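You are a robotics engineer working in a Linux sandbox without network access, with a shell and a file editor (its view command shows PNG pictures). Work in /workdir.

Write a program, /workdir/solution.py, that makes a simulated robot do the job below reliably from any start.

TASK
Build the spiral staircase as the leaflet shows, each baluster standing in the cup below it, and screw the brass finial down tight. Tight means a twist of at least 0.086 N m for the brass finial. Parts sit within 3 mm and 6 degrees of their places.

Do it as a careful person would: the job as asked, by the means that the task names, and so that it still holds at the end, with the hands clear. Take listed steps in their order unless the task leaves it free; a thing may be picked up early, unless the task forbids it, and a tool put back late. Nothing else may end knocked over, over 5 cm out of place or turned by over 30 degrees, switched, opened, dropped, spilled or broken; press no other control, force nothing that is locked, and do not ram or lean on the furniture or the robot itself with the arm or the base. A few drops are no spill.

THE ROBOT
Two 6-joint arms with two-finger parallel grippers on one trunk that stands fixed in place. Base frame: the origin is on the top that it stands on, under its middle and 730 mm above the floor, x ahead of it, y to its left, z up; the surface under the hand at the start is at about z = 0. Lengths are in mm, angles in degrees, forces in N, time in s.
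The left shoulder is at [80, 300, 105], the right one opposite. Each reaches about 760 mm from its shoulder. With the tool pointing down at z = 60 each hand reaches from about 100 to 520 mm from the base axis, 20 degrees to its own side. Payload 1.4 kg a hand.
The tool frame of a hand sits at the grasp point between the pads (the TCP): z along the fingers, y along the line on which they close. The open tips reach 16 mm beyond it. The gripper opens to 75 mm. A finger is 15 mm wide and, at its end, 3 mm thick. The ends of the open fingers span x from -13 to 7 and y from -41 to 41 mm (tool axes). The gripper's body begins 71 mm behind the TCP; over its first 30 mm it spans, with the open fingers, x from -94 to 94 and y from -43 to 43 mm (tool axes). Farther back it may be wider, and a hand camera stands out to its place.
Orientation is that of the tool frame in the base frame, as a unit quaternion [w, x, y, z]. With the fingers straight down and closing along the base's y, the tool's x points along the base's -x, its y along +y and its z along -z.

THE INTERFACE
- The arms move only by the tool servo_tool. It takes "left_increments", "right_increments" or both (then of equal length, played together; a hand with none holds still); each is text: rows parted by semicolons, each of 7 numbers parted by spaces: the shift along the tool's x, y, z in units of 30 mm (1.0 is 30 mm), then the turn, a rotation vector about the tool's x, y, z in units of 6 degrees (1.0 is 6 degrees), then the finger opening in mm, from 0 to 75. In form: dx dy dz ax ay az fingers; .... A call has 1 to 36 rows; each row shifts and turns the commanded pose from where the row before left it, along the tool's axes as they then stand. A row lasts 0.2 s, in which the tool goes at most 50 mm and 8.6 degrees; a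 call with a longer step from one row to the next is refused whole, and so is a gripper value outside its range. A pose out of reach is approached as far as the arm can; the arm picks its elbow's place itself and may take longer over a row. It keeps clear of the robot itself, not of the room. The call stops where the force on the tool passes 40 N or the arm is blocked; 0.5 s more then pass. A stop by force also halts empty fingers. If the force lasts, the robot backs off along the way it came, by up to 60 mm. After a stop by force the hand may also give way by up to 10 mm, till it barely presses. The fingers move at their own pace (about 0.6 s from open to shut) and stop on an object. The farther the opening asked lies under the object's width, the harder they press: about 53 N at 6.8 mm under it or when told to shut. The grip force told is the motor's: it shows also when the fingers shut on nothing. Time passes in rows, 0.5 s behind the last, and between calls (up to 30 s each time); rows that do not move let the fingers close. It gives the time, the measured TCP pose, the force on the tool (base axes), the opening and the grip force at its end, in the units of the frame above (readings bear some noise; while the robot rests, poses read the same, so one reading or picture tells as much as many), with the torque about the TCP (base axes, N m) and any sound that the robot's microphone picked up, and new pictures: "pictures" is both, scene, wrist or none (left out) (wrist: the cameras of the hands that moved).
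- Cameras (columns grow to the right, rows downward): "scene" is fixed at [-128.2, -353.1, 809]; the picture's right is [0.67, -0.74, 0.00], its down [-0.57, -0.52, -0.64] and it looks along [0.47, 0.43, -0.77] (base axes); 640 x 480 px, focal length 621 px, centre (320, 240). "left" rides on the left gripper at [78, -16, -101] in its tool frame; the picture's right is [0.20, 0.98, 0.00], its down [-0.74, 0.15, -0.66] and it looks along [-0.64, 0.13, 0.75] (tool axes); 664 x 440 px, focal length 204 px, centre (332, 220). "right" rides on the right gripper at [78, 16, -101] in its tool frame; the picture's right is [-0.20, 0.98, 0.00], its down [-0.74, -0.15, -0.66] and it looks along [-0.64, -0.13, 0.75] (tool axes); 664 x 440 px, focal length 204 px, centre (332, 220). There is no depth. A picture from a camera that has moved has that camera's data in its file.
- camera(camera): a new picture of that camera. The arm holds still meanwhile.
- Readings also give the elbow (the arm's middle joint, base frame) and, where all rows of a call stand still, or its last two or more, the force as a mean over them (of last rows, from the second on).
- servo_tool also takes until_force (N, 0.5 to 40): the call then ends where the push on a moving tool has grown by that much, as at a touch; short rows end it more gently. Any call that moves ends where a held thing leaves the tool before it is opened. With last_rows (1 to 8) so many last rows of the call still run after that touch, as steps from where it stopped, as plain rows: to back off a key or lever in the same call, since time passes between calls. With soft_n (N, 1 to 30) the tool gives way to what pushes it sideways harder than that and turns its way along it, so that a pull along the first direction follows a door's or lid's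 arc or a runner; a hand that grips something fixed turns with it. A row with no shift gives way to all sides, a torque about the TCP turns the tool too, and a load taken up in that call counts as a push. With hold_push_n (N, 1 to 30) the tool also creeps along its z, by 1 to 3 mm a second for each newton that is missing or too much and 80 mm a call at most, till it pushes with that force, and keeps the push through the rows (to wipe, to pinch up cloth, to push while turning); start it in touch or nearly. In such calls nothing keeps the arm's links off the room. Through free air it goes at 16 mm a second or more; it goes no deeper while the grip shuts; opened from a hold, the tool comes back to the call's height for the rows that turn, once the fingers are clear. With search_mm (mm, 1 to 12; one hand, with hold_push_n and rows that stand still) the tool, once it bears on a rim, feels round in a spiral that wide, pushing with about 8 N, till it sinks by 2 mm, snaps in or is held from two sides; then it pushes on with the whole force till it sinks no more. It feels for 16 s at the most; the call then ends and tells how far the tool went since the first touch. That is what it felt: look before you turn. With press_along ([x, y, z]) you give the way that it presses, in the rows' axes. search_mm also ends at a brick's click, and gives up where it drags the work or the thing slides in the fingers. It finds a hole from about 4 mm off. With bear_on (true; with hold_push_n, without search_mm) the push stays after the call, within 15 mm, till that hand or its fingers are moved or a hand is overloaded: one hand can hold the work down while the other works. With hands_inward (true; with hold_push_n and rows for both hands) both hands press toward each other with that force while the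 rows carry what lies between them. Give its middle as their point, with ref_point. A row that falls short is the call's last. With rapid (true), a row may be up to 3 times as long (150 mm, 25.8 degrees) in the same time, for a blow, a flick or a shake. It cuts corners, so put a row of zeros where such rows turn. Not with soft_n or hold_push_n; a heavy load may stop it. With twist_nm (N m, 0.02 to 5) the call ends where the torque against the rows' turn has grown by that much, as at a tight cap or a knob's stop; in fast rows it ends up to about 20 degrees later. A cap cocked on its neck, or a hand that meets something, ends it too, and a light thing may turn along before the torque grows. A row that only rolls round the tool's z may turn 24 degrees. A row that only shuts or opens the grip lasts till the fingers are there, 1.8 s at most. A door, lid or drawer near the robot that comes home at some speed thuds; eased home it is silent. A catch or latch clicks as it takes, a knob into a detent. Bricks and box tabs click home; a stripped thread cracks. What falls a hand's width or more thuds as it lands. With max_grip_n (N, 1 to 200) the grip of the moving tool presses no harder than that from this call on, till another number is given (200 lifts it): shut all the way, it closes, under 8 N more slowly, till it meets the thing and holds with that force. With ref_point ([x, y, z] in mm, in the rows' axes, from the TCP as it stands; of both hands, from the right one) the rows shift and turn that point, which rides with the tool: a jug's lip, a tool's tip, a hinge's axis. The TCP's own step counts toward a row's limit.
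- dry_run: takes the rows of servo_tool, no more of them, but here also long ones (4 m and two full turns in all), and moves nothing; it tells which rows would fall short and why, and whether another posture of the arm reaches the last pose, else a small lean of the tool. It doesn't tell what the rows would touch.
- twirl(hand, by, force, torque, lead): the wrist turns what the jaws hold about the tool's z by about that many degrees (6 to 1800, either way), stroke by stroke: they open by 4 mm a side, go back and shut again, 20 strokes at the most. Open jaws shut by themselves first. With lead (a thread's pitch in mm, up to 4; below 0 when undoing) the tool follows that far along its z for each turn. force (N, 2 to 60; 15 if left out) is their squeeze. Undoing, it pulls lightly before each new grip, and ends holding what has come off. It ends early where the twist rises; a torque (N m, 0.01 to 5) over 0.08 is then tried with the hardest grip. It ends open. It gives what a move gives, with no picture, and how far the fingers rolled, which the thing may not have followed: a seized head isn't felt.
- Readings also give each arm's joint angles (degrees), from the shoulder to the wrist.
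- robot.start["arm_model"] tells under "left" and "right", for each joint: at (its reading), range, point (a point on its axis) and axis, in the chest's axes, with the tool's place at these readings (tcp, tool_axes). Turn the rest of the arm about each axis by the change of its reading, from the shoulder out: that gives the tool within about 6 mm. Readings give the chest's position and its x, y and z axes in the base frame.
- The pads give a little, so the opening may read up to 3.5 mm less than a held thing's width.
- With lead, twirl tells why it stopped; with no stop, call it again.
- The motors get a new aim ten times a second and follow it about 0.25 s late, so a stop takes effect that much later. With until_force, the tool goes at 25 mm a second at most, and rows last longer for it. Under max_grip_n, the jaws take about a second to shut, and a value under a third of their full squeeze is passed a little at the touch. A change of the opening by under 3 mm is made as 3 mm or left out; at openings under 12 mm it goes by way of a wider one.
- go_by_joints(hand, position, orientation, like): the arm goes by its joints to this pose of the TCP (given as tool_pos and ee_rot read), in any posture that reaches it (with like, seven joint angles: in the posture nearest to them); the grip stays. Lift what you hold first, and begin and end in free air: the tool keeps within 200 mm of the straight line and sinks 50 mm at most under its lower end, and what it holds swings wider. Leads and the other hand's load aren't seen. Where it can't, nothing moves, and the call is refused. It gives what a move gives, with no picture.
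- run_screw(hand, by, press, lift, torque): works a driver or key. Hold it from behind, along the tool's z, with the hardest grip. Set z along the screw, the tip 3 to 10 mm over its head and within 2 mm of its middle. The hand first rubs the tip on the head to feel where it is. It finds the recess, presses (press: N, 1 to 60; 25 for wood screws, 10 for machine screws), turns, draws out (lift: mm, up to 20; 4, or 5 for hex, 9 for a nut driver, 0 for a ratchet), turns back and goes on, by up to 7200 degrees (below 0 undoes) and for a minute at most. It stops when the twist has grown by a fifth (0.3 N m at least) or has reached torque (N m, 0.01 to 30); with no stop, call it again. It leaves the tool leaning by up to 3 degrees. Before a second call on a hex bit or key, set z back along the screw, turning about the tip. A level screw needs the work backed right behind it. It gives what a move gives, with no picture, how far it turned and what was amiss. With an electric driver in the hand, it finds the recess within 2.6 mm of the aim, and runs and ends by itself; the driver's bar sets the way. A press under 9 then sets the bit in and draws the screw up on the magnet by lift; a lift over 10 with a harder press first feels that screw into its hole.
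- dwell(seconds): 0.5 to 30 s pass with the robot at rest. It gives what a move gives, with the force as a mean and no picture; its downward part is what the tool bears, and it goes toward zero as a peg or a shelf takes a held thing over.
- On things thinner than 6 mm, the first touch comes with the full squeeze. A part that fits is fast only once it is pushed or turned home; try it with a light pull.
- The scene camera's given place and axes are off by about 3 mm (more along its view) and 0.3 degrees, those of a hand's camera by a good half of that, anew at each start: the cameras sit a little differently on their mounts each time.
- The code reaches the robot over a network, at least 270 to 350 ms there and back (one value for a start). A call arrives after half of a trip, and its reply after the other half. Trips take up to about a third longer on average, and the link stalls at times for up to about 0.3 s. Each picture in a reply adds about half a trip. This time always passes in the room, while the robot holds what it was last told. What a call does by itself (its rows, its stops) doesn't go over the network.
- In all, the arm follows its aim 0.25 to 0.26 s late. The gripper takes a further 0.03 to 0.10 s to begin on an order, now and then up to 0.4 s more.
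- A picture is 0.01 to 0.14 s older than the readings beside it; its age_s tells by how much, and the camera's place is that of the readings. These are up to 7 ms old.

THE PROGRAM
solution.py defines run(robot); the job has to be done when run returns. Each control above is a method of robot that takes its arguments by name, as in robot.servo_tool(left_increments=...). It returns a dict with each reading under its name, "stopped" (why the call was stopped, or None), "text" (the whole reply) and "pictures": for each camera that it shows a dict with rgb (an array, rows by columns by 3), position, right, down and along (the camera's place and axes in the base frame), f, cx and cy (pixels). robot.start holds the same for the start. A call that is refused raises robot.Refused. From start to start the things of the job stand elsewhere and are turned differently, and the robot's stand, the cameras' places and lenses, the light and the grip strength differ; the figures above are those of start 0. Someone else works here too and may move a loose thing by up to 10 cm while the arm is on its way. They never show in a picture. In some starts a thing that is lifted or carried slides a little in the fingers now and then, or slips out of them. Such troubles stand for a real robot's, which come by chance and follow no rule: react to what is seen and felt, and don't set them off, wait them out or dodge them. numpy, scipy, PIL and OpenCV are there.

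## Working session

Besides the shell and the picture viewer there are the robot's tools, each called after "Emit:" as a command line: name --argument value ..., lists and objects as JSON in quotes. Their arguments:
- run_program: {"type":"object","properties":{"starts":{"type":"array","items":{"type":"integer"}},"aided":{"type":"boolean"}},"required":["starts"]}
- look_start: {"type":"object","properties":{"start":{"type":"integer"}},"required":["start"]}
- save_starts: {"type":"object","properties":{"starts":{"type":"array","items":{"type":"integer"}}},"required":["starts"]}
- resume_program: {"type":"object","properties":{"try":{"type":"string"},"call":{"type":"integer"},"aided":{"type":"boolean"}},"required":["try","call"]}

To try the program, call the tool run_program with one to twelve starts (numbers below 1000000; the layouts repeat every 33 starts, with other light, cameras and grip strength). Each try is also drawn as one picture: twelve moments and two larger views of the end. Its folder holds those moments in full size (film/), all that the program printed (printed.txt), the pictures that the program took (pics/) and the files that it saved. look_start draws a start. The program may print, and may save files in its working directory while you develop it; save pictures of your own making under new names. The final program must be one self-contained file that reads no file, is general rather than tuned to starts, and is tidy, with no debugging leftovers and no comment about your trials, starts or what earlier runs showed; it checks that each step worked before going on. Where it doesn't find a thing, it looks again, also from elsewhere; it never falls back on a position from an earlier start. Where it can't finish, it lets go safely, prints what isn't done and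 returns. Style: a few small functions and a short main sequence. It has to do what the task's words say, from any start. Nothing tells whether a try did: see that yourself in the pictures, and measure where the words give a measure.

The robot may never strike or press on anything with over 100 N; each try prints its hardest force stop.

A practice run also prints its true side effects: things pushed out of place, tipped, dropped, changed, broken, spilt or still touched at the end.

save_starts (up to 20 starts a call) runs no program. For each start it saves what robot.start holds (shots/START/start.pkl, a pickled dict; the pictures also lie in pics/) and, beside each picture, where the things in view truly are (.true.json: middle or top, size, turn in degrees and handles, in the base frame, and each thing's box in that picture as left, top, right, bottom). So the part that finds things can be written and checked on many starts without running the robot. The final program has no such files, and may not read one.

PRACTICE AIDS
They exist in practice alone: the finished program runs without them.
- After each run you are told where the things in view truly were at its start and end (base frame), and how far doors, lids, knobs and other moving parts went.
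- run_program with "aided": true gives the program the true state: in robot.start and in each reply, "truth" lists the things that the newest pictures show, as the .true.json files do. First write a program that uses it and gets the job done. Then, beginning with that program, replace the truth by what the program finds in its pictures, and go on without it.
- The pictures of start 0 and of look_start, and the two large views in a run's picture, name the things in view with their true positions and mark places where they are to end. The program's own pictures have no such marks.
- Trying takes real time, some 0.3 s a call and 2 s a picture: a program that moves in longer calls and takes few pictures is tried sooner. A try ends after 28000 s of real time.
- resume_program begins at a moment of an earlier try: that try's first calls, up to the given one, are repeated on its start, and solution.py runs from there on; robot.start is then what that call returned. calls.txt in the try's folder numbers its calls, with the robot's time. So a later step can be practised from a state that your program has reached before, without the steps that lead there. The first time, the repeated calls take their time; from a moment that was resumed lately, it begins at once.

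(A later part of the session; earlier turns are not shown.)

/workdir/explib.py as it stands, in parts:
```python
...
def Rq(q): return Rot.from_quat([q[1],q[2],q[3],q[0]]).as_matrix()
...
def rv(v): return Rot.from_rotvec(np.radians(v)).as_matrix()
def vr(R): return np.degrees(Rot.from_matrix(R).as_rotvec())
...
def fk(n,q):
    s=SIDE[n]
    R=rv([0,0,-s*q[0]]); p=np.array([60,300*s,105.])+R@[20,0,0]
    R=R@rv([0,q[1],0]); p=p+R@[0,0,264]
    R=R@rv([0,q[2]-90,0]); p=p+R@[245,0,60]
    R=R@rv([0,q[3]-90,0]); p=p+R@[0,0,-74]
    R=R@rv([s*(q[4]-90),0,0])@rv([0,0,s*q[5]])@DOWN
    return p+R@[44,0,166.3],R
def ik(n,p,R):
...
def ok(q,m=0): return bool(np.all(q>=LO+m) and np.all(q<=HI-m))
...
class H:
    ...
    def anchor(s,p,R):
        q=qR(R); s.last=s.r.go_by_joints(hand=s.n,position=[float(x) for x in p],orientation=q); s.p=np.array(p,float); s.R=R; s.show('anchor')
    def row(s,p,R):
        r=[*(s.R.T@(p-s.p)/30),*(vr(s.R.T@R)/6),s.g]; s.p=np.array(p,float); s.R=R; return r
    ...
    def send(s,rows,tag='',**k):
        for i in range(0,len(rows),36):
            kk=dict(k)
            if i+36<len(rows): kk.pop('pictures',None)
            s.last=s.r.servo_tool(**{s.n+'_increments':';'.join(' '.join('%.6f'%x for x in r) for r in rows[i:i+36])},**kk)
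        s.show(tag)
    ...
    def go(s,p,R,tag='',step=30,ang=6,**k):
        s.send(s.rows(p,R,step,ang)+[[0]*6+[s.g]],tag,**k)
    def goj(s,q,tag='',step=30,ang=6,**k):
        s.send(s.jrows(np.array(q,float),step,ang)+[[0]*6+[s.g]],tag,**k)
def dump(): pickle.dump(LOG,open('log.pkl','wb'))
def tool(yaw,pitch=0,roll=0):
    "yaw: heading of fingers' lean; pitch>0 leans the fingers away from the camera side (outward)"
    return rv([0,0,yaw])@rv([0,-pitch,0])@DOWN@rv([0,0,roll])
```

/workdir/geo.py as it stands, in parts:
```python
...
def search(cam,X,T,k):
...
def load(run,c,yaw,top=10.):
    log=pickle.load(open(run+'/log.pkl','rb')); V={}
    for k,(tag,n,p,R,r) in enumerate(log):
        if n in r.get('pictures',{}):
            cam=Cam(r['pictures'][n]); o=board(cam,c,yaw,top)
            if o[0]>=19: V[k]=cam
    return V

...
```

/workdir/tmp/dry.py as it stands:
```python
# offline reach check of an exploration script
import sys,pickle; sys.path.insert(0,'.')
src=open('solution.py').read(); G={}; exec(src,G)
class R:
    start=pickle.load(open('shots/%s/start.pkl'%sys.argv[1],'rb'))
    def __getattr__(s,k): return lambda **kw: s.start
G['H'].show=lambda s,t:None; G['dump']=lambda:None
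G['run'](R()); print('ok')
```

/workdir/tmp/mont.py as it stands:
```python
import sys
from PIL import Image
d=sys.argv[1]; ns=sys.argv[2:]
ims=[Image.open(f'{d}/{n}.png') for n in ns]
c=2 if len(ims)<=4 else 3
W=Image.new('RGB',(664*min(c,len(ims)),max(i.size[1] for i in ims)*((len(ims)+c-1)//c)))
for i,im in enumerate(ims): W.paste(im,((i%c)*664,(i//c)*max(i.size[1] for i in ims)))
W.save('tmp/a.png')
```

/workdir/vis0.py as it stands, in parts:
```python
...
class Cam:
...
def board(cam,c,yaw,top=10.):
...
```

```bash
cd /workdir; python3 -c "import matplotlib; print(matplotlib.__version__)"; python3 -c "import numba" ; python3 -c "import mujoco"; pip list 2>/dev/null | head -30; cat > tmp/t.py <<'EOF'
import sys,re; sys.path.insert(0,'.')
from explib import *
rows=[]
for l in open('runs/007_start22/printed.txt'):
    m=re.search(r'^(\w+) l t ([\d.]+) cmd .* dq \[(.*?)\]',l)
    if m: rows.append((m.group(1),float(m.group(2)),np.array(m.group(3).split(),float)))
    elif 'res' in l: rows.append(('res',0,np.array(re.search(r'\[(.*?)\]',l).group(1).split(),float)))
# within one settle: q = target - res ; cmd = q - dq
out=[]
i=0; prev=None
for a,b in zip(rows,rows[1:]):
    if a[0]=='s' and b[0]=='res':
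        q=-b[2]; c=q-a[2]
        if prev is not None: out.append((c-prev[1],q-prev[0],prev[1]-prev[0],c-q))
        prev=(q,c)
    if a[0]=='pic': prev=None
for j in [0,1,2,3,4]:
    print('joint',j+1,'(dcmd, lag before, trial lag, dq, lag after)')
    L=sorted([(o[2][j]+o[0][j],o[0][j],o[2][j],o[1][j],o[3][j]) for o in out])
    print('  '.join('[%.1f %.1f %.1f|%.2f]'%(l[1],l[2],l[0],l[3]) for l in L))
EOF
python3 tmp/t.py
```

```text
joint 1 (dcmd, lag before, trial lag, dq, lag after)
[-0.9 0.0 -0.9|-0.36]  [-0.2 -0.6 -0.8|-0.35]  [-1.0 0.2 -0.8|-0.55]  [-0.7 0.0 -0.7|-0.39]  [-0.1 -0.5 -0.6|-0.13]  [-0.7 0.1 -0.6|-0.29]  [-0.8 0.3 -0.6|-0.25]  [-0.7 0.2 -0.5|-0.24]  [-0.1 -0.4 -0.5|-0.10]  [-0.8 0.3 -0.5|-0.38]  [-0.1 -0.4 -0.5|-0.08]  [-0.1 -0.4 -0.5|-0.17]  [-0.0 -0.4 -0.4|-0.01]  [0.0 -0.4 -0.4|-0.20]  [0.1 -0.5 -0.4|0.00]  [-0.7 0.3 -0.4|-0.19]  [-0.0 -0.3 -0.3|-0.12]  [-0.0 -0.3 -0.3|0.08]  [0.1 -0.4 -0.3|0.08]  [-0.0 -0.3 -0.3|-0.01]  [0.1 -0.4 -0.3|0.03]  [-0.0 0.3 0.3|0.06]  [0.6 -0.3 0.3|0.27]  [-0.0 0.4 0.4|0.06]  [-0.0 0.4 0.4|0.07]  [0.0 0.4 0.4|0.00]  [0.6 -0.2 0.4|0.12]  [0.0 0.4 0.4|0.02]  [0.0 0.4 0.4|0.14]  [0.1 0.4 0.5|0.17]  [0.7 -0.2 0.5|0.13]  [1.0 -0.4 0.6|0.17]  [0.9 -0.3 0.6|0.31]  [0.8 -0.2 0.6|0.34]  [0.2 0.5 0.7|0.47]  [0.8 -0.1 0.7|0.37]
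joint 2 (dcmd, lag before, trial lag, dq, lag after)
[-2.0 0.4 -1.6|-0.93]  [-1.9 0.3 -1.6|-1.32]  [-2.0 0.5 -1.5|-0.65]  [-2.0 0.6 -1.4|-1.03]  [-1.7 0.4 -1.3|-0.66]  [-1.7 0.4 -1.3|-0.46]  [-1.9 0.7 -1.2|-0.52]  [-0.4 -0.8 -1.2|-0.80]  [-1.6 0.4 -1.2|-0.88]  [-1.4 0.3 -1.1|-0.42]  [-1.6 0.5 -1.1|-0.46]  [-1.4 0.3 -1.1|-0.45]  [-1.4 0.4 -1.0|-0.22]  [-0.2 -0.8 -1.0|-0.20]  [-0.2 -0.7 -0.8|-0.35]  [-1.4 0.6 -0.8|-0.13]  [-0.9 0.2 -0.7|-0.08]  [0.0 -0.6 -0.6|-0.15]  [0.1 -0.6 -0.6|0.05]  [0.0 0.3 0.3|0.05]  [0.1 0.3 0.4|0.05]  [0.1 0.3 0.4|0.09]  [1.2 -0.7 0.5|0.24]  [0.2 0.5 0.7|0.25]  [1.7 -0.8 0.9|0.43]  [1.6 -0.7 0.9|0.35]  [1.2 -0.3 1.0|0.45]  [1.3 -0.3 1.0|0.50]  [1.6 -0.6 1.0|0.53]  [1.5 -0.4 1.1|0.91]  [1.9 -0.8 1.1|0.73]  [2.0 -0.6 1.4|1.01]  [1.9 -0.5 1.4|1.02]  [1.9 -0.5 1.4|0.95]  [2.0 -0.4 1.6|1.28]  [2.1 -0.4 1.7|1.27]
joint 3 (dcmd, lag before, trial lag, dq, lag after)
[-2.3 0.7 -1.6|-0.19]  [-2.1 0.5 -1.6|-0.49]  [-2.1 0.5 -1.6|-0.48]  [-0.2 -1.4 -1.6|-0.57]  [-2.1 0.6 -1.5|-0.49]  [-2.1 0.7 -1.4|-0.21]  [-0.2 -1.2 -1.4|-0.29]  [-1.9 0.5 -1.4|-0.17]  [-2.0 0.6 -1.4|-0.55]  [-2.0 0.7 -1.3|-0.21]  [-0.2 -1.1 -1.2|-0.35]  [-2.0 0.8 -1.2|-0.14]  [-0.1 -1.0 -1.1|0.00]  [-0.1 -1.0 -1.1|-0.28]  [0.0 -1.1 -1.1|-0.08]  [0.0 -1.1 -1.1|0.03]  [0.0 -1.1 -1.1|-0.27]  [0.0 -1.1 -1.1|-0.06]  [-2.0 1.0 -1.0|-0.12]  [-0.0 -1.0 -1.0|-0.01]  [0.1 -1.1 -1.0|0.10]  [0.0 -1.0 -1.0|-0.18]  [0.0 -1.0 -1.0|0.04]  [-0.1 0.8 0.8|0.25]  [1.6 -0.8 0.8|-0.05]  [1.6 -0.8 0.8|0.28]  [0.1 0.7 0.8|0.01]  [1.9 -1.1 0.8|0.04]  [1.9 -0.8 1.1|0.00]  [2.1 -0.9 1.2|0.48]  [0.1 1.1 1.2|0.55]  [2.1 -0.8 1.3|0.67]  [2.2 -0.9 1.3|0.49]  [2.1 -0.8 1.3|0.20]  [2.1 -0.8 1.3|0.73]  [0.4 1.1 1.5|0.48]
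joint 4 (dcmd, lag before, trial lag, dq, lag after)
[-0.6 -1.5 -2.1|-0.97]  [-0.5 -1.5 -2.0|-0.69]  [-2.4 0.7 -1.7|-0.36]  [-0.2 -1.4 -1.6|-0.74]  [-2.3 0.7 -1.6|-0.12]  [-2.5 0.9 -1.6|-0.18]  [-2.4 0.8 -1.6|-0.15]  [-0.2 -1.3 -1.6|-0.55]  [-2.2 0.7 -1.5|-0.26]  [-0.0 -1.4 -1.4|-0.13]  [-0.1 -1.3 -1.4|-0.42]  [-0.1 -1.2 -1.3|-0.34]  [-2.2 0.9 -1.3|-0.27]  [-2.1 0.9 -1.2|-0.14]  [-2.1 1.0 -1.1|-0.06]  [-0.1 -1.0 -1.1|-0.16]  [0.0 -1.1 -1.1|-0.06]  [-2.0 0.9 -1.1|-0.06]  [-0.0 -1.0 -1.0|-0.12]  [0.0 -1.0 -1.0|-0.30]  [0.0 -1.0 -1.0|-0.20]  [-0.0 1.0 1.0|0.27]  [-0.1 1.1 1.0|0.42]  [-0.0 1.1 1.1|0.26]  [-0.0 1.1 1.1|0.07]  [2.0 -0.9 1.1|-0.02]  [-0.1 1.3 1.2|0.29]  [2.2 -1.0 1.2|0.23]  [2.6 -1.3 1.3|0.56]  [2.2 -0.9 1.3|0.27]  [2.2 -0.8 1.4|0.47]  [2.4 -1.0 1.4|0.31]  [2.4 -1.0 1.4|0.53]  [0.4 1.1 1.5|0.57]  [2.5 -1.0 1.5|0.82]  [2.8 -1.1 1.7|0.43]
joint 5 (dcmd, lag before, trial lag, dq, lag after)
[-2.1 0.1 -2.0|-1.40]  [-1.9 0.3 -1.6|-0.70]  [-1.8 0.2 -1.6|-1.19]  [-2.1 0.7 -1.4|-0.76]  [-1.9 0.6 -1.3|-0.72]  [-2.0 0.7 -1.3|-0.71]  [-1.7 0.5 -1.2|-0.71]  [-0.0 -1.1 -1.1|-0.75]  [-1.8 0.7 -1.1|-0.61]  [-0.2 -0.9 -1.1|-0.77]  [-1.6 0.6 -1.1|-0.65]  [-1.7 0.7 -1.0|-0.49]  [0.0 -1.0 -1.0|-0.47]  [-1.1 0.5 -0.6|0.03]  [-1.4 0.9 -0.5|-0.33]  [0.9 -0.6 0.3|0.02]  [1.2 -0.6 0.6|0.17]  [0.2 0.4 0.6|0.17]  [1.0 -0.2 0.8|0.49]  [0.2 0.7 0.8|0.15]  [0.1 0.8 0.9|0.06]  [-0.0 0.9 0.9|0.17]  [0.6 0.3 0.9|0.37]  [1.4 -0.5 0.9|0.52]  [1.6 -0.6 1.0|0.29]  [1.4 -0.4 1.0|0.39]  [1.6 -0.6 1.0|0.55]  [1.6 -0.5 1.1|0.67]  [1.9 -0.8 1.1|0.49]  [1.6 -0.5 1.1|0.29]  [1.8 -0.7 1.1|0.59]  [1.9 -0.8 1.1|0.42]  [2.0 -0.8 1.2|0.91]  [1.8 -0.5 1.3|1.12]  [1.9 -0.4 1.5|0.61]  [2.0 -0.3 1.7|0.81]Traceback (most recent call last):
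  File "<string>", line 1, in <module>
    import matplotlib; print(matplotlib.__version__)
    ^^^^^^^^^^^^^^^^^
ModuleNotFoundError: No module named 'matplotlib'
Traceback (most recent call last):
  File "<string>", line 1, in <module>
    import numba
ModuleNotFoundError: No module named 'numba'
```

```bash
cd /workdir; cat > tmp/t.py <<'EOF'
import sys; sys.path.insert(0,'.')
from vis0 import *
for run in ['005_start11','006_start1']:
  log=pickle.load(open('runs/%s/log.pkl'%run,'rb'))
  for n in ['left','right']:
    A=[];B=[];C=[]
    for tag,nn,p,R,r in log:
        if n in r.get('pictures',{}):
            c=Cam(r['pictures'][n]); p,R=fk(n,np.delete(r[n+'_joint angles'],2)); A.append(np.r_[R.T@(c.p-p),vr(R.T@c.R)]); C.append((c,np.delete(r[n+'_joint angles'],2)))
            R=Rq(r[n+'_ee_rot']); B.append(np.r_[R.T@(c.p-r[n+'_tool_pos']),vr(R.T@c.R)])
    if not A: continue
    print(n,'fk',np.mean(A,0),np.std(A,0),'pose',np.mean(B,0),np.std(B,0))
    m=np.mean(A,0); E=[]
    for c,q in C:
        R=c.R@rv(m[3:]).T; E.append(ik(n,c.p-R@m[:3],R)-q)
    print('   ',np.std(E,0))
EOF
python3 tmp/t.py
cat > exp5.py <<'EOF'
D=np.array([.4,.75,1.05,1.1,.8,.8])
def jpath(L,Q,tag,**k):
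    L.send([L.row(*fk(L.n,q)) for q in Q],tag,**k)
def run(robot):
    L=H(robot,'left'); P=dict(pictures='wrist'); rng=np.random.default_rng(0)
    L.anchor([380,300,140],tool(0,10))
    L.go([300,260,260],tool(-10,50),'a')
    q0=ik('left',[330,160,270],tool(-20,55)); L.goj(q0,'a')
    modes={'d1':[1.6,-1.45,1.3,-1.15,1,-.85,.7,-.5,0],'d2':[2.2,-2,1.8,-1.6,1.4,-1.25,1.1,-.95,.8,-.6,0],'d3':[1.5,1.5,-1.3,-1.3,1.1,1.1,-.95,-.95,.8,.8,-.6,-.6,0]}
    for m,seq in modes.items():
        for i in range(9):
            q=q0+rng.uniform(-.5,.5,6)
            jpath(L,[q+a*D for a in seq],m,**P); print('   res',m,L.q()-q)
    for i in range(9):
        q=q0+rng.uniform(-.5,.5,6); s=np.array([1,1,-1,-1,1,1]); c=ik('left',L.p,L.R)
        Q=[q-s*(D+1.)]*2+[q+s*(D-a) for a in np.linspace(1.2,0,10)]
        jpath(L,Q,'ramp',**P); print('   res ramp',L.q()-q)
    dump()
EOF
cat explib.py exp5.py > solution.py; python3 tmp/dry.py 11 | tail -1
```

```text
left fk [  78.38  -15.87 -101.15  -34.38  -28.     74.72] [0.16 0.3  0.23 0.04 0.06 0.05] pose [  78.42  -15.94 -101.05  -34.42  -27.98   74.73] [0.17 0.35 0.21 0.05 0.05 0.05]
    [0.07 0.04 0.05 0.05 0.06 0.05]
right fk [  77.91   16.46 -101.2   -29.52  -36.31   96.78] [0.32 0.26 0.18 0.03 0.04 0.04] pose [  77.97   16.41 -101.13  -29.5   -36.28   96.79] [0.19 0.27 0.16 0.06 0.05 0.04]
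    [0.06 0.03 0.07 0.05 0.03 0.05]
left fk [  78.27  -16.98 -101.04  -34.41  -27.97   74.74] [0.4  0.37 0.3  0.05 0.06 0.04] pose [  78.31  -16.99 -101.01  -34.44  -27.96   74.73] [0.35 0.42 0.32 0.05 0.05 0.04]
    [0.09 0.07 0.1  0.08 0.04 0.09]
ok
```

Emit:
run_program --starts '[22]'

```text
start 22: the program crashed; ended at 6 s after 4 calls; force stops 0; side effects: none; picture: runs/008_start22/film.png
truly, at the start (base frame, mm): tiled stair base middle [360.0, 107.0, 109.0], turned -84.0 degrees; stair tread middle [127.0, 111.0, 35.0], turned -5.0 degrees; stair tread middle [170.0, -100.0, 35.0], turned 15.0 degrees; stair tread middle [362.0, -32.0, 42.0], turned -90.0 degrees; stair tread middle [362.0, -129.0, 42.0], turned -90.0 degrees; stair tread middle [454.0, -32.0, 42.0], turned -90.0 degrees; stair tread middle [454.0, -129.0, 42.0], turned -90.0 degrees; stair tread middle [345.0, 261.0, 40.0], turned 79.0 degrees; stair landing middle [453.0, 258.0, 33.0], turned 86.0 degrees; pole sleeve middle [242.0, 120.0, 33.0], turned -90.0 degrees; newel post middle [242.0, 70.0, 39.0], turned -90.0 degrees; brass finial middle [167.0, 10.0, 9.0], turned 92.0 degrees; glazed side panel middle [433.0, -294.0, 45.0], turned -90.0 degrees; glazed side panel middle [471.0, -294.0, 45.0], turned -90.0 degrees; glazed roof panel middle [352.0, -282.0, 9.0], turned -90.0 degrees; glazed roof panel middle [260.0, -282.0, 9.0], turned -90.0 degrees
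truly, at the end (base frame, mm): tiled stair base middle [360.0, 107.0, 109.0], turned -84.0 degrees; stair tread middle [127.0, 111.0, 35.0], turned -5.0 degrees; stair tread middle [170.0, -100.0, 35.0], turned 15.0 degrees; stair tread middle [362.0, -32.0, 42.0], turned -90.0 degrees; stair tread middle [362.0, -129.0, 42.0], turned -90.0 degrees; stair tread middle [454.0, -32.0, 42.0], turned -90.0 degrees; stair tread middle [454.0, -129.0, 42.0], turned -90.0 degrees; stair tread middle [345.0, 261.0, 40.0], turned 79.0 degrees; stair landing middle [453.0, 258.0, 33.0], turned 86.0 degrees; pole sleeve middle [242.0, 120.0, 33.0], turned -90.0 degrees; newel post middle [242.0, 70.0, 39.0], turned -90.0 degrees; brass finial middle [167.0, 10.0, 9.0], turned 92.0 degrees; glazed side panel middle [433.0, -294.0, 45.0], turned -90.0 degrees; glazed side panel middle [471.0, -294.0, 45.0], turned -90.0 degrees; glazed roof panel middle [352.0, -282.0, 9.0], turned -90.0 degrees; glazed roof panel middle [260.0, -282.0, 9.0], turned -90.0 degrees
anchor l t 1.1 cmd [380. 300. 140.] err [-2.7 -4.   4.4] dq [ 0.3  0.2 -1.3  1.9 -0.6  0.7] F [3.3, -1.5, 3.1] o 75.1  
a l t 3.5 cmd [300. 260. 260.] err [-2.4  1.5  2.6] dq [-0.7  0.1 -0.9  1.1 -0.8 -0.4] F [-0.2, 2.4, 3.1] o 75.1  
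a l t 5.3 cmd [330. 160. 270.] err [-4.   2.8 -9.7] dq [-0.3 -0.2  1.1  1.  -0.8 -0.7] F [-0.8, 2.9, -3.5] o 75.1  
Traceback (most recent call last):
  File "solution.py", line 89, in run
    jpath(L,[q+a*D for a in seq],m,**P); print('   res',m,L.q()-q)
    ~~~~~^^^^^^^^^^^^^^^^^^^^^^^^^^^^^^
  File "solution.py", line 79, in jpath
    L.send([L.row(*fk(L.n,q)) for q in Q],tag,**k)
    ~~~~~~^^^^^^^^^^^^^^^^^^^^^^^^^^^^^^^^^^^^^^^^
  File "solution.py", line 63, in send
    s.last=s.r.servo_tool(**{s.n+'_increments':';'.join(' '.join('%.6f'%x for x in r) for r in rows[i:i+36])},**kk)
           ~~~~~~~~~~~~~~^^^^^^^^^^^^^^^^^^^^^^^^^^^^^^^^^^^^^^^^^^^^^^^^^^^^^^^^^^^^^^^^^^^^^^^^^^^^^^^^^^^^^^^^^^
Refused: row 2 steps farther than a row can; nothing moved
```

```bash
cd /workdir; sed -i 's/jpath(L,\[q+a\*D for a in seq\]/jpath(L,[q+a*D*[1,1,-1,1,1,1] for a in seq]/; s/s=np.array(\[1,1,-1,-1,1,1\])/s=np.array([1,-1,1,-1,1,1])/' exp5.py; cat explib.py exp5.py > solution.py
```

```text
(no output)
```

Emit:
run_program --starts '[22]' --aided true

```text
start 22: the program ran to its end; ended at 122 s after 39 calls; force stops 0; side effects: none; picture: runs/009_start22/film.png
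truly, at the start (base frame, mm): tiled stair base middle [360.0, 107.0, 109.0], turned -84.0 degrees; stair tread middle [127.0, 111.0, 35.0], turned -5.0 degrees; stair tread middle [170.0, -100.0, 35.0], turned 15.0 degrees; stair tread middle [362.0, -32.0, 42.0], turned -90.0 degrees; stair tread middle [362.0, -129.0, 42.0], turned -90.0 degrees; stair tread middle [454.0, -32.0, 42.0], turned -90.0 degrees; stair tread middle [454.0, -129.0, 42.0], turned -90.0 degrees; stair tread middle [345.0, 261.0, 40.0], turned 79.0 degrees; stair landing middle [453.0, 258.0, 33.0], turned 86.0 degrees; pole sleeve middle [242.0, 120.0, 33.0], turned -90.0 degrees; newel post middle [242.0, 70.0, 39.0], turned -90.0 degrees; brass finial middle [167.0, 10.0, 9.0], turned 92.0 degrees; glazed side panel middle [433.0, -294.0, 45.0], turned -90.0 degrees; glazed side panel middle [471.0, -294.0, 45.0], turned -90.0 degrees; glazed roof panel middle [352.0, -282.0, 9.0], turned -90.0 degrees; glazed roof panel middle [260.0, -282.0, 9.0], turned -90.0 degrees
truly, at the end (base frame, mm): tiled stair base middle [360.0, 107.0, 109.0], turned -84.0 degrees; stair tread middle [127.0, 111.0, 35.0], turned -5.0 degrees; stair tread middle [170.0, -100.0, 35.0], turned 15.0 degrees; stair tread middle [362.0, -32.0, 42.0], turned -90.0 degrees; stair tread middle [362.0, -129.0, 42.0], turned -90.0 degrees; stair tread middle [454.0, -32.0, 42.0], turned -90.0 degrees; stair tread middle [454.0, -129.0, 42.0], turned -90.0 degrees; stair tread middle [345.0, 261.0, 40.0], turned 79.0 degrees; stair landing middle [453.0, 258.0, 33.0], turned 86.0 degrees; pole sleeve middle [242.0, 120.0, 33.0], turned -90.0 degrees; newel post middle [242.0, 70.0, 39.0], turned -90.0 degrees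; brass finial middle [167.0, 10.0, 9.0], turned 92.0 degrees; glazed side panel middle [433.0, -294.0, 45.0], turned -90.0 degrees; glazed side panel middle [471.0, -294.0, 45.0], turned -90.0 degrees; glazed roof panel middle [352.0, -282.0, 9.0], turned -90.0 degrees; glazed roof panel middle [260.0, -282.0, 9.0], turned -90.0 degrees
err [-0.8 -0.7 -1.2] dq [0.4 0.1 0.1 0.2 0.4 0.2] F [1.5, 1.6, -0.3] o 75.1  
   res d3 [0.39 0.07 0.06 0.17 0.41 0.22]
d3 l t 76.5 cmd [330.2 158.9 271.5] err [ 0.  -1.5 -2.6] dq [ 0.5  0.2  0.2 -0.1  0.5  0.1] F [0.5, -1.7, 1.5] o 75.1  
   res d3 [ 0.47  0.24  0.2  -0.06  0.48  0.14]
d3 l t 80.0 cmd [328.8 159.4 270.1] err [-0.2 -0.6 -0.1] dq [ 0.4  0.2 -0.2  0.2  0.6  0.2] F [-0.8, 0.0, -0.3] o 75.1  
   res d3 [ 0.42  0.23 -0.16  0.16  0.55  0.23]
d3 l t 83.6 cmd [330.7 159.6 270.2] err [-1.2 -1.5 -1.7] dq [ 0.6 -0.   0.2  0.   0.5  0.1] F [-0.4, 0.4, 0.1] o 75.1  
   res d3 [ 0.57 -0.01  0.25  0.03  0.48  0.14]
d3 l t 87.2 cmd [330.6 161.7 273.1] err [-0.9 -1.6 -1.8] dq [ 0.6  0.   0.3 -0.1  0.4  0.2] F [0.1, 0.4, -1.7] o 75.1  
   res d3 [ 0.57  0.03  0.31 -0.1   0.43  0.17]
d3 l t 90.7 cmd [328.6 157.8 270.6] err [-0.8 -1.6 -2. ] dq [0.6 0.2 0.1 0.1 0.6 0.3] F [0.9, -0.1, 0.9] o 75.1  
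   res d3 [0.63 0.17 0.12 0.1  0.62 0.34]
ramp l t 94.1 cmd [330.7 158.1 266. ] err [-0.7 -0.2 -0.4] dq [-0.2  0.8 -1.1  1.4 -0.6 -0.5] F [2.4, 0.3, 4.5] o 75.1  
   res ramp [ 0.19  0.02 -0.09  0.35  0.23  0.31]
ramp l t 97.5 cmd [327.5 158.3 269.3] err [-1.  -0.4 -0.5] dq [ 0.1  0.5 -0.7  1.1 -0.1 -0.2] F [2.5, -0.1, 3.8] o 75.1  
   res ramp [ 0.49 -0.21  0.34 -0.04  0.68  0.59]
ramp l t 101.0 cmd [328.6 159.2 265.8] err [-0.7 -0.7 -1.9] dq [ 0.4  0.5 -0.4  0.8  0.3 -0.2] F [2.3, 0.8, 2.2] o 75.1  
   res ramp [ 0.8  -0.22  0.62 -0.3   1.07  0.62]
ramp l t 104.3 cmd [328.5 159.2 273.1] err [-1.1 -0.3 -0.6] dq [ 0.1  0.5 -0.7  1.  -0.1 -0.3] F [2.2, -0.1, 4.3] o 75.1  
   res ramp [ 0.51 -0.25  0.35 -0.11  0.68  0.5 ]
ramp l t 107.8 cmd [330.3 158.9 267. ] err [-1.4 -0.  -1.3] dq [ 0.2  0.2 -0.3  0.8  0.  -0.2] F [2.3, 0.4, 3.4] o 75.1  
   res ramp [ 0.58 -0.51  0.73 -0.32  0.81  0.64]
ramp l t 111.3 cmd [327.3 159.2 268.1] err [-1.1 -1.3 -2. ] dq [ 0.4  0.7 -0.5  1.  -0.  -0.2] F [3.4, -0.1, 4.3] o 75.1  
   res ramp [ 0.75 -0.09  0.51 -0.12  0.79  0.6 ]
ramp l t 114.6 cmd [330.  157.4 271.6] err [-1.6 -1.  -1.4] dq [ 0.5  0.5 -0.5  1.   0.3  0.1] F [3.2, -1.0, 3.4] o 75.1  
   res ramp [ 0.9  -0.29  0.57 -0.13  1.13  0.88]
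ramp l t 118.0 cmd [330.3 158.6 267.3] err [-2.2 -0.5 -1. ] dq [ 0.3  0.  -0.2  0.7 -0.1 -0.2] F [2.7, -1.1, 3.2] o 75.1  
   res ramp [ 0.7  -0.71  0.83 -0.42  0.7   0.63]
ramp l t 121.4 cmd [329.6 160.5 272.7] err [-2.1 -0.9 -0.7] dq [ 0.4  0.2 -0.2  0.7  0.  -0.2] F [3.5, 0.2, 4.2] o 75.1  
   res ramp [ 0.8  -0.59  0.83 -0.37  0.81  0.58]
```

```bash
cd /workdir; grep "res d" runs/009_start22/printed.txt | cut -c1-60; cat > tmp/t.py <<'EOF'
import sys; sys.path.insert(0,'.')
from vis0 import *
log=pickle.load(open('runs/009_start22/log.pkl','rb'))
for tag,n,p,R,r in log[3:]:
    c=Cam(r['pictures'][n]); p0,R0=c.p.copy(),c.R.copy(); o=board(c,[360,107],-84,14)
    q=np.delete(r[n+'_joint angles'],2); pm,Rm=fk(n,q); Rt=c.R@R0.T@Rm; pt=c.p+c.R@R0.T@(pm-p0)
    print(tag,o[0],'true-read q',ik(n,pt,Rt)-q,'tcp',pt-pm,'true-cmd',pt-p)
EOF
python3 tmp/t.py | awk 'NR%2==0'
```

```text
   res d1 [-0.16  0.33 -0.05  0.64 -0.21 -0.14]
   res d1 [-0.13 -0.03 -0.25 -0.18 -0.02  0.27]
   res d1 [-0.08  0.06 -0.04  0.28 -0.06 -0.07]
   res d1 [0.28 0.17 0.26 0.33 0.13 0.12]
   res d1 [-0.04  0.11 -0.11 -0.23  0.11  0.12]
   res d1 [0.09 0.11 0.25 0.23 0.17 0.26]
   res d1 [ 0.19  0.01 -0.15  0.4   0.23  0.15]
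   res d1 [-0.02  0.36  0.3  -0.03  0.17  0.05]
   res d1 [ 0.19  0.16 -0.1   0.62 -0.18  0.31]
   res d2 [-0.06  0.15  0.04  0.06  0.27  0.02]
   res d2 [-0.03  0.2  -0.1   0.38  0.   -0.  ]
   res d2 [ 0.08  0.15 -0.28  0.55  0.07  0.04]
   res d2 [ 0.14  0.14 -0.11  0.13  0.38  0.08]
   res d2 [-0.07 -0.06 -0.07  0.16  0.17  0.08]
   res d2 [ 0.26  0.16 -0.12  0.02  0.28  0.04]
   res d2 [ 0.05  0.03 -0.03  0.39  0.02  0.01]
   res d2 [ 0.43  0.22 -0.4   0.43  0.32  0.24]
   res d2 [ 0.07  0.17 -0.18  0.52  0.16  0.04]
   res d3 [ 0.44  0.06 -0.03  0.33  0.38  0.15]
   res d3 [0.42 0.08 0.16 0.09 0.26 0.2 ]
   res d3 [0.33 0.17 0.02 0.09 0.14 0.23]
   res d3 [0.39 0.07 0.06 0.17 0.41 0.22]
   res d3 [ 0.47  0.24  0.2  -0.06  0.48  0.14]
   res d3 [ 0.42  0.23 -0.16  0.16  0.55  0.23]
   res d3 [ 0.57 -0.01  0.25  0.03  0.48  0.14]
   res d3 [ 0.57  0.03  0.31 -0.1   0.43  0.17]
   res d3 [0.63 0.17 0.12 0.1  0.62 0.34]
d1 0 true-read q [-1.97  1.57 -0.84  1.16 -7.13 -1.06] tcp [-2.43 -9.43 -6.41] true-cmd [-1.53 -9.46 -3.96]
d1 0 true-read q [ 1.8   2.88 -2.23  2.81 -0.35 -2.98] tcp [-2.1  -8.56 -6.99] true-cmd [ -3.34  -9.2  -10.62]
d1 0 true-read q [-2.48  1.45 -0.67  1.05 -7.5  -0.53] tcp [-2.11 -8.26 -6.54] true-cmd [-2.78 -8.03 -9.49]
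d1 0 true-read q [-1.2   1.82 -1.09  1.44 -5.77 -1.48] tcp [-2.44 -9.26 -6.48] true-cmd [ -1.55  -9.15 -10.17]
d2 0 true-read q [-2.46  1.48 -0.7   1.1  -7.48 -0.52] tcp [-2.1 -8.3 -6.6] true-cmd [-1.47 -7.42 -7.7 ]
d2 0 true-read q [-0.93  1.96 -1.28  1.74 -4.77 -1.3 ] tcp [-1.91 -7.97 -6.76] true-cmd [-2.77 -7.71 -7.2 ]
d2 0 true-read q [-1.12  1.41 -0.8   0.96 -5.54 -1.47] tcp [-2.3  -9.07 -5.14] true-cmd [-2.42 -8.04 -4.77]
d2 0 true-read q [-1.12  1.4  -0.8   0.96 -5.53 -1.47] tcp [-2.32 -9.03 -5.16] true-cmd [-3.34 -8.64 -6.26]
d2 0 true-read q [-2.25  1.02 -0.33  0.42 -7.57 -0.87] tcp [-2.46 -9.32 -4.93] true-cmd [-3.19 -8.83 -6.02]
d3 0 true-read q [-2.27  1.05 -0.4   0.51 -7.57 -0.84] tcp [-2.46 -9.25 -5.04] true-cmd [ -3.43 -10.56  -6.77]
d3 0 true-read q [-1.14 -3.36  2.95 -4.72 -4.67 -0.93] tcp [-2.59 -6.29  9.61] true-cmd [-3.41 -6.98  8.41]
d3 0 true-read q [ 1.53  2.35 -1.78  2.17 -0.75 -2.78] tcp [-2.17 -8.36 -5.7 ] true-cmd [-2.26 -9.23 -6.01]
d3 0 true-read q [ 1.22  2.8  -2.17  2.9  -0.35 -2.08] tcp [-1.39 -6.11 -7.28] true-cmd [-2.28 -7.79 -9.21]
ramp 0 true-read q [-2.34  1.42 -0.6   0.84 -7.83 -0.89] tcp [-2.47 -9.58 -6.24] true-cmd [-3.17 -9.32 -6.5 ]
ramp 0 true-read q [-2.58  1.8  -1.13  2.41 -3.48  1.92] tcp [ 0.47  2.24 -8.63] true-cmd [ -0.44   1.44 -10.52]
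ramp 0 true-read q [ 2.03  2.13 -1.65  1.84  0.17 -3.01] tcp [-2.   -8.22 -4.27] true-cmd [-3.49 -8.26 -5.47]
ramp 0 true-read q [ 0.9   2.64 -2.    2.6  -1.41 -2.23] tcp [-1.79 -7.42 -7.08] true-cmd [-3.48 -8.42 -8.77]
ramp 0 true-read q [ 1.82  2.88 -2.22  2.78 -0.33 -2.97] tcp [-2.09 -8.57 -6.93] true-cmd [-4.23 -9.47 -8.31]
```

```bash
cd /workdir; cat > tmp/t.py <<'EOF'
import sys; sys.path.insert(0,'.')
from explib import *
for r in [260,320,380,440]:
  print('r',r,'  heading:',[0,20,40,50,60,70,80,90,100,110,120])
  for lam in [0,15,25,35,45,60,75]:
    for roll in [0,180]:
      out=[]
      for d in [0,20,40,50,60,70,80,90,100,110,120]:
        zs=[z for z in range(20,400,5) if ok(ik('left',[60+r,300,z],tool(d,lam,roll)),1.5)]
        out.append('%4d'%zs[-1] if zs else '   -')
      print('  lean',lam,'up  ' if roll else 'down',*out)
EOF
python3 tmp/t.py
```

```text
r 260   heading: [0, 20, 40, 50, 60, 70, 80, 90, 100, 110, 120]
  lean 0 down  170  170  170  170  170  170  170  170  170  170  170
  lean 0 up      -    -    -    -  170  170  170  170  170  170  170
  lean 15 down  230  225  215  210  200  190  175  165  155  145    -
  lean 15 up      -    -    -  210  200  190  180  165  155  145  140
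  lean 25 down  275  265  245  230  215  195  175  155  135    -    -
  lean 25 up      -    -    -  230  210  195  175  160  145  130  115
  lean 35 down  320  310  275  255  225  195  165  140  110    -    -
  lean 35 up      -    -  275  250  220  195  175  150  125  105   85
  lean 45 down  370  355  310  275  230  190  150  115    -    -    -
  lean 45 up      -    -  305  265  230  195  165  135  105   80   50
  lean 60 down  395  395  360  300  230  160    -    -    -    -    -
  lean 60 up      -    -  355  285  225  180  140  100   60    -    -
  lean 75 down  395  395  395  325  175    -    -    -    -    -    -
  lean 75 up      -    -    -  305  200  135   85   25    -    -    -
r 320   heading: [0, 20, 40, 50, 60, 70, 80, 90, 100, 110, 120]
  lean 0 down  155  155  155  160  160  160  165  165  165  170  170
  lean 0 up      -    -    -    -  170  170  165  165  165  160  160
  lean 15 down  225  220  210  205  195  185  170  160  150  135    -
  lean 15 up      -    -    -    -  205  190  175  165  150  135  120
  lean 25 down  275  265  245  230  215  195  175  150  130    -    -
  lean 25 up      -    -    -  245  225  205  180  155  135  110   90
  lean 35 down  325  315  285  260  235  200  170  135  105    -    -
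  lean 35 up      -    -    -  275  245  210  180  145  115   85   50
  lean 45 down  370  360  320  290  250  205  160  115    -    -    -
  lean 45 up      -    -    -  305  260  215  175  130   90   45    -
  lean 60 down  395  395  390  340  275  195  125    -    -    -    -
  lean 60 up      -    -    -  360  285  210  145   85   20    -    -
  lean 75 down  395  395  395  395  290    -    -    -    -    -    -
  lean 75 up      -    -    -    -  295  170   75    -    -    -    -
r 380   heading: [0, 20, 40, 50, 60, 70, 80, 90, 100, 110, 120]
  lean 0 down  120  120  125  130  135  135  140  145  150  150  155
  lean 0 up      -    -    -    -  155  150  150  145  140  135  135
  lean 15 down  205  200  190  185  175  165  155  140  130  115    -
  lean 15 up      -    -    -    -  195  180  160  145  125  105   85
  lean 25 down  260  255  235  220  200  180  155  135  110   85    -
  lean 25 up      -    -    -    -  225  195  170  135  105   75   45
  lean 35 down  310  300  275  250  225  190  155  120   85    -    -
  lean 35 up      -    -    -  285  250  210  170  125   85   35    -
  lean 45 down  360  350  315  290  250  205  150  100    -    -    -
  lean 45 up      -    -    -  325  275  220  165  110   50    -    -
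  lean 60 down  395  395  385  350  290  210  125    -    -    -    -
  lean 60 up      -    -    -    -  315  230  145   55    -    -    -
  lean 75 down  395  395  395  395  345  185    -    -    -    -    -
  lean 75 up      -    -    -    -  380  210   55    -    -    -    -
r 440   heading: [0, 20, 40, 50, 60, 70, 80, 90, 100, 110, 120]
  lean 0 down   60   65   70   80   85   90  100  105  110  120  125
  lean 0 up      -    -    -    -  125  120  110  105  100   90   85
  lean 15 down  165  165  155  145  135  125  115  100   90   75    -
  lean 15 up      -    -    -    -  175  150  130  105   75   45    -
  lean 25 down  225  220  200  185  170  145  120   95   65   40    -
  lean 25 up      -    -    -    -  205  170  135   95   55    -    -
  lean 35 down  285  275  250  225  200  165  125   80   35    -    -
  lean 35 up      -    -    -    -  235  190  140   85   20    -    -
  lean 45 down  335  325  295  265  230  180  125   60    -    -    -
  lean 45 up      -    -    -    -  270  210  140   65    -    -    -
  lean 60 down  395  395  365  330  280  205  105    -    -    -    -
  lean 60 up      -    -    -    -  325  230  125    -    -    -    -
  lean 75 down  395  395  395  395  355  210    -    -    -    -    -
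  lean 75 up      -    -    -    -  395  240    -    -    -    -    -
```

```bash
cd /workdir
python3 tmp/mont.py runs/007_start22/pics 081_right 086_right 083_left 085_right; python3 -c "
from PIL import Image
Image.open('/workdir/tmp/a.png').rotate(180).save('/workdir/tmp/a.png')"
```

```text
(no output)
```

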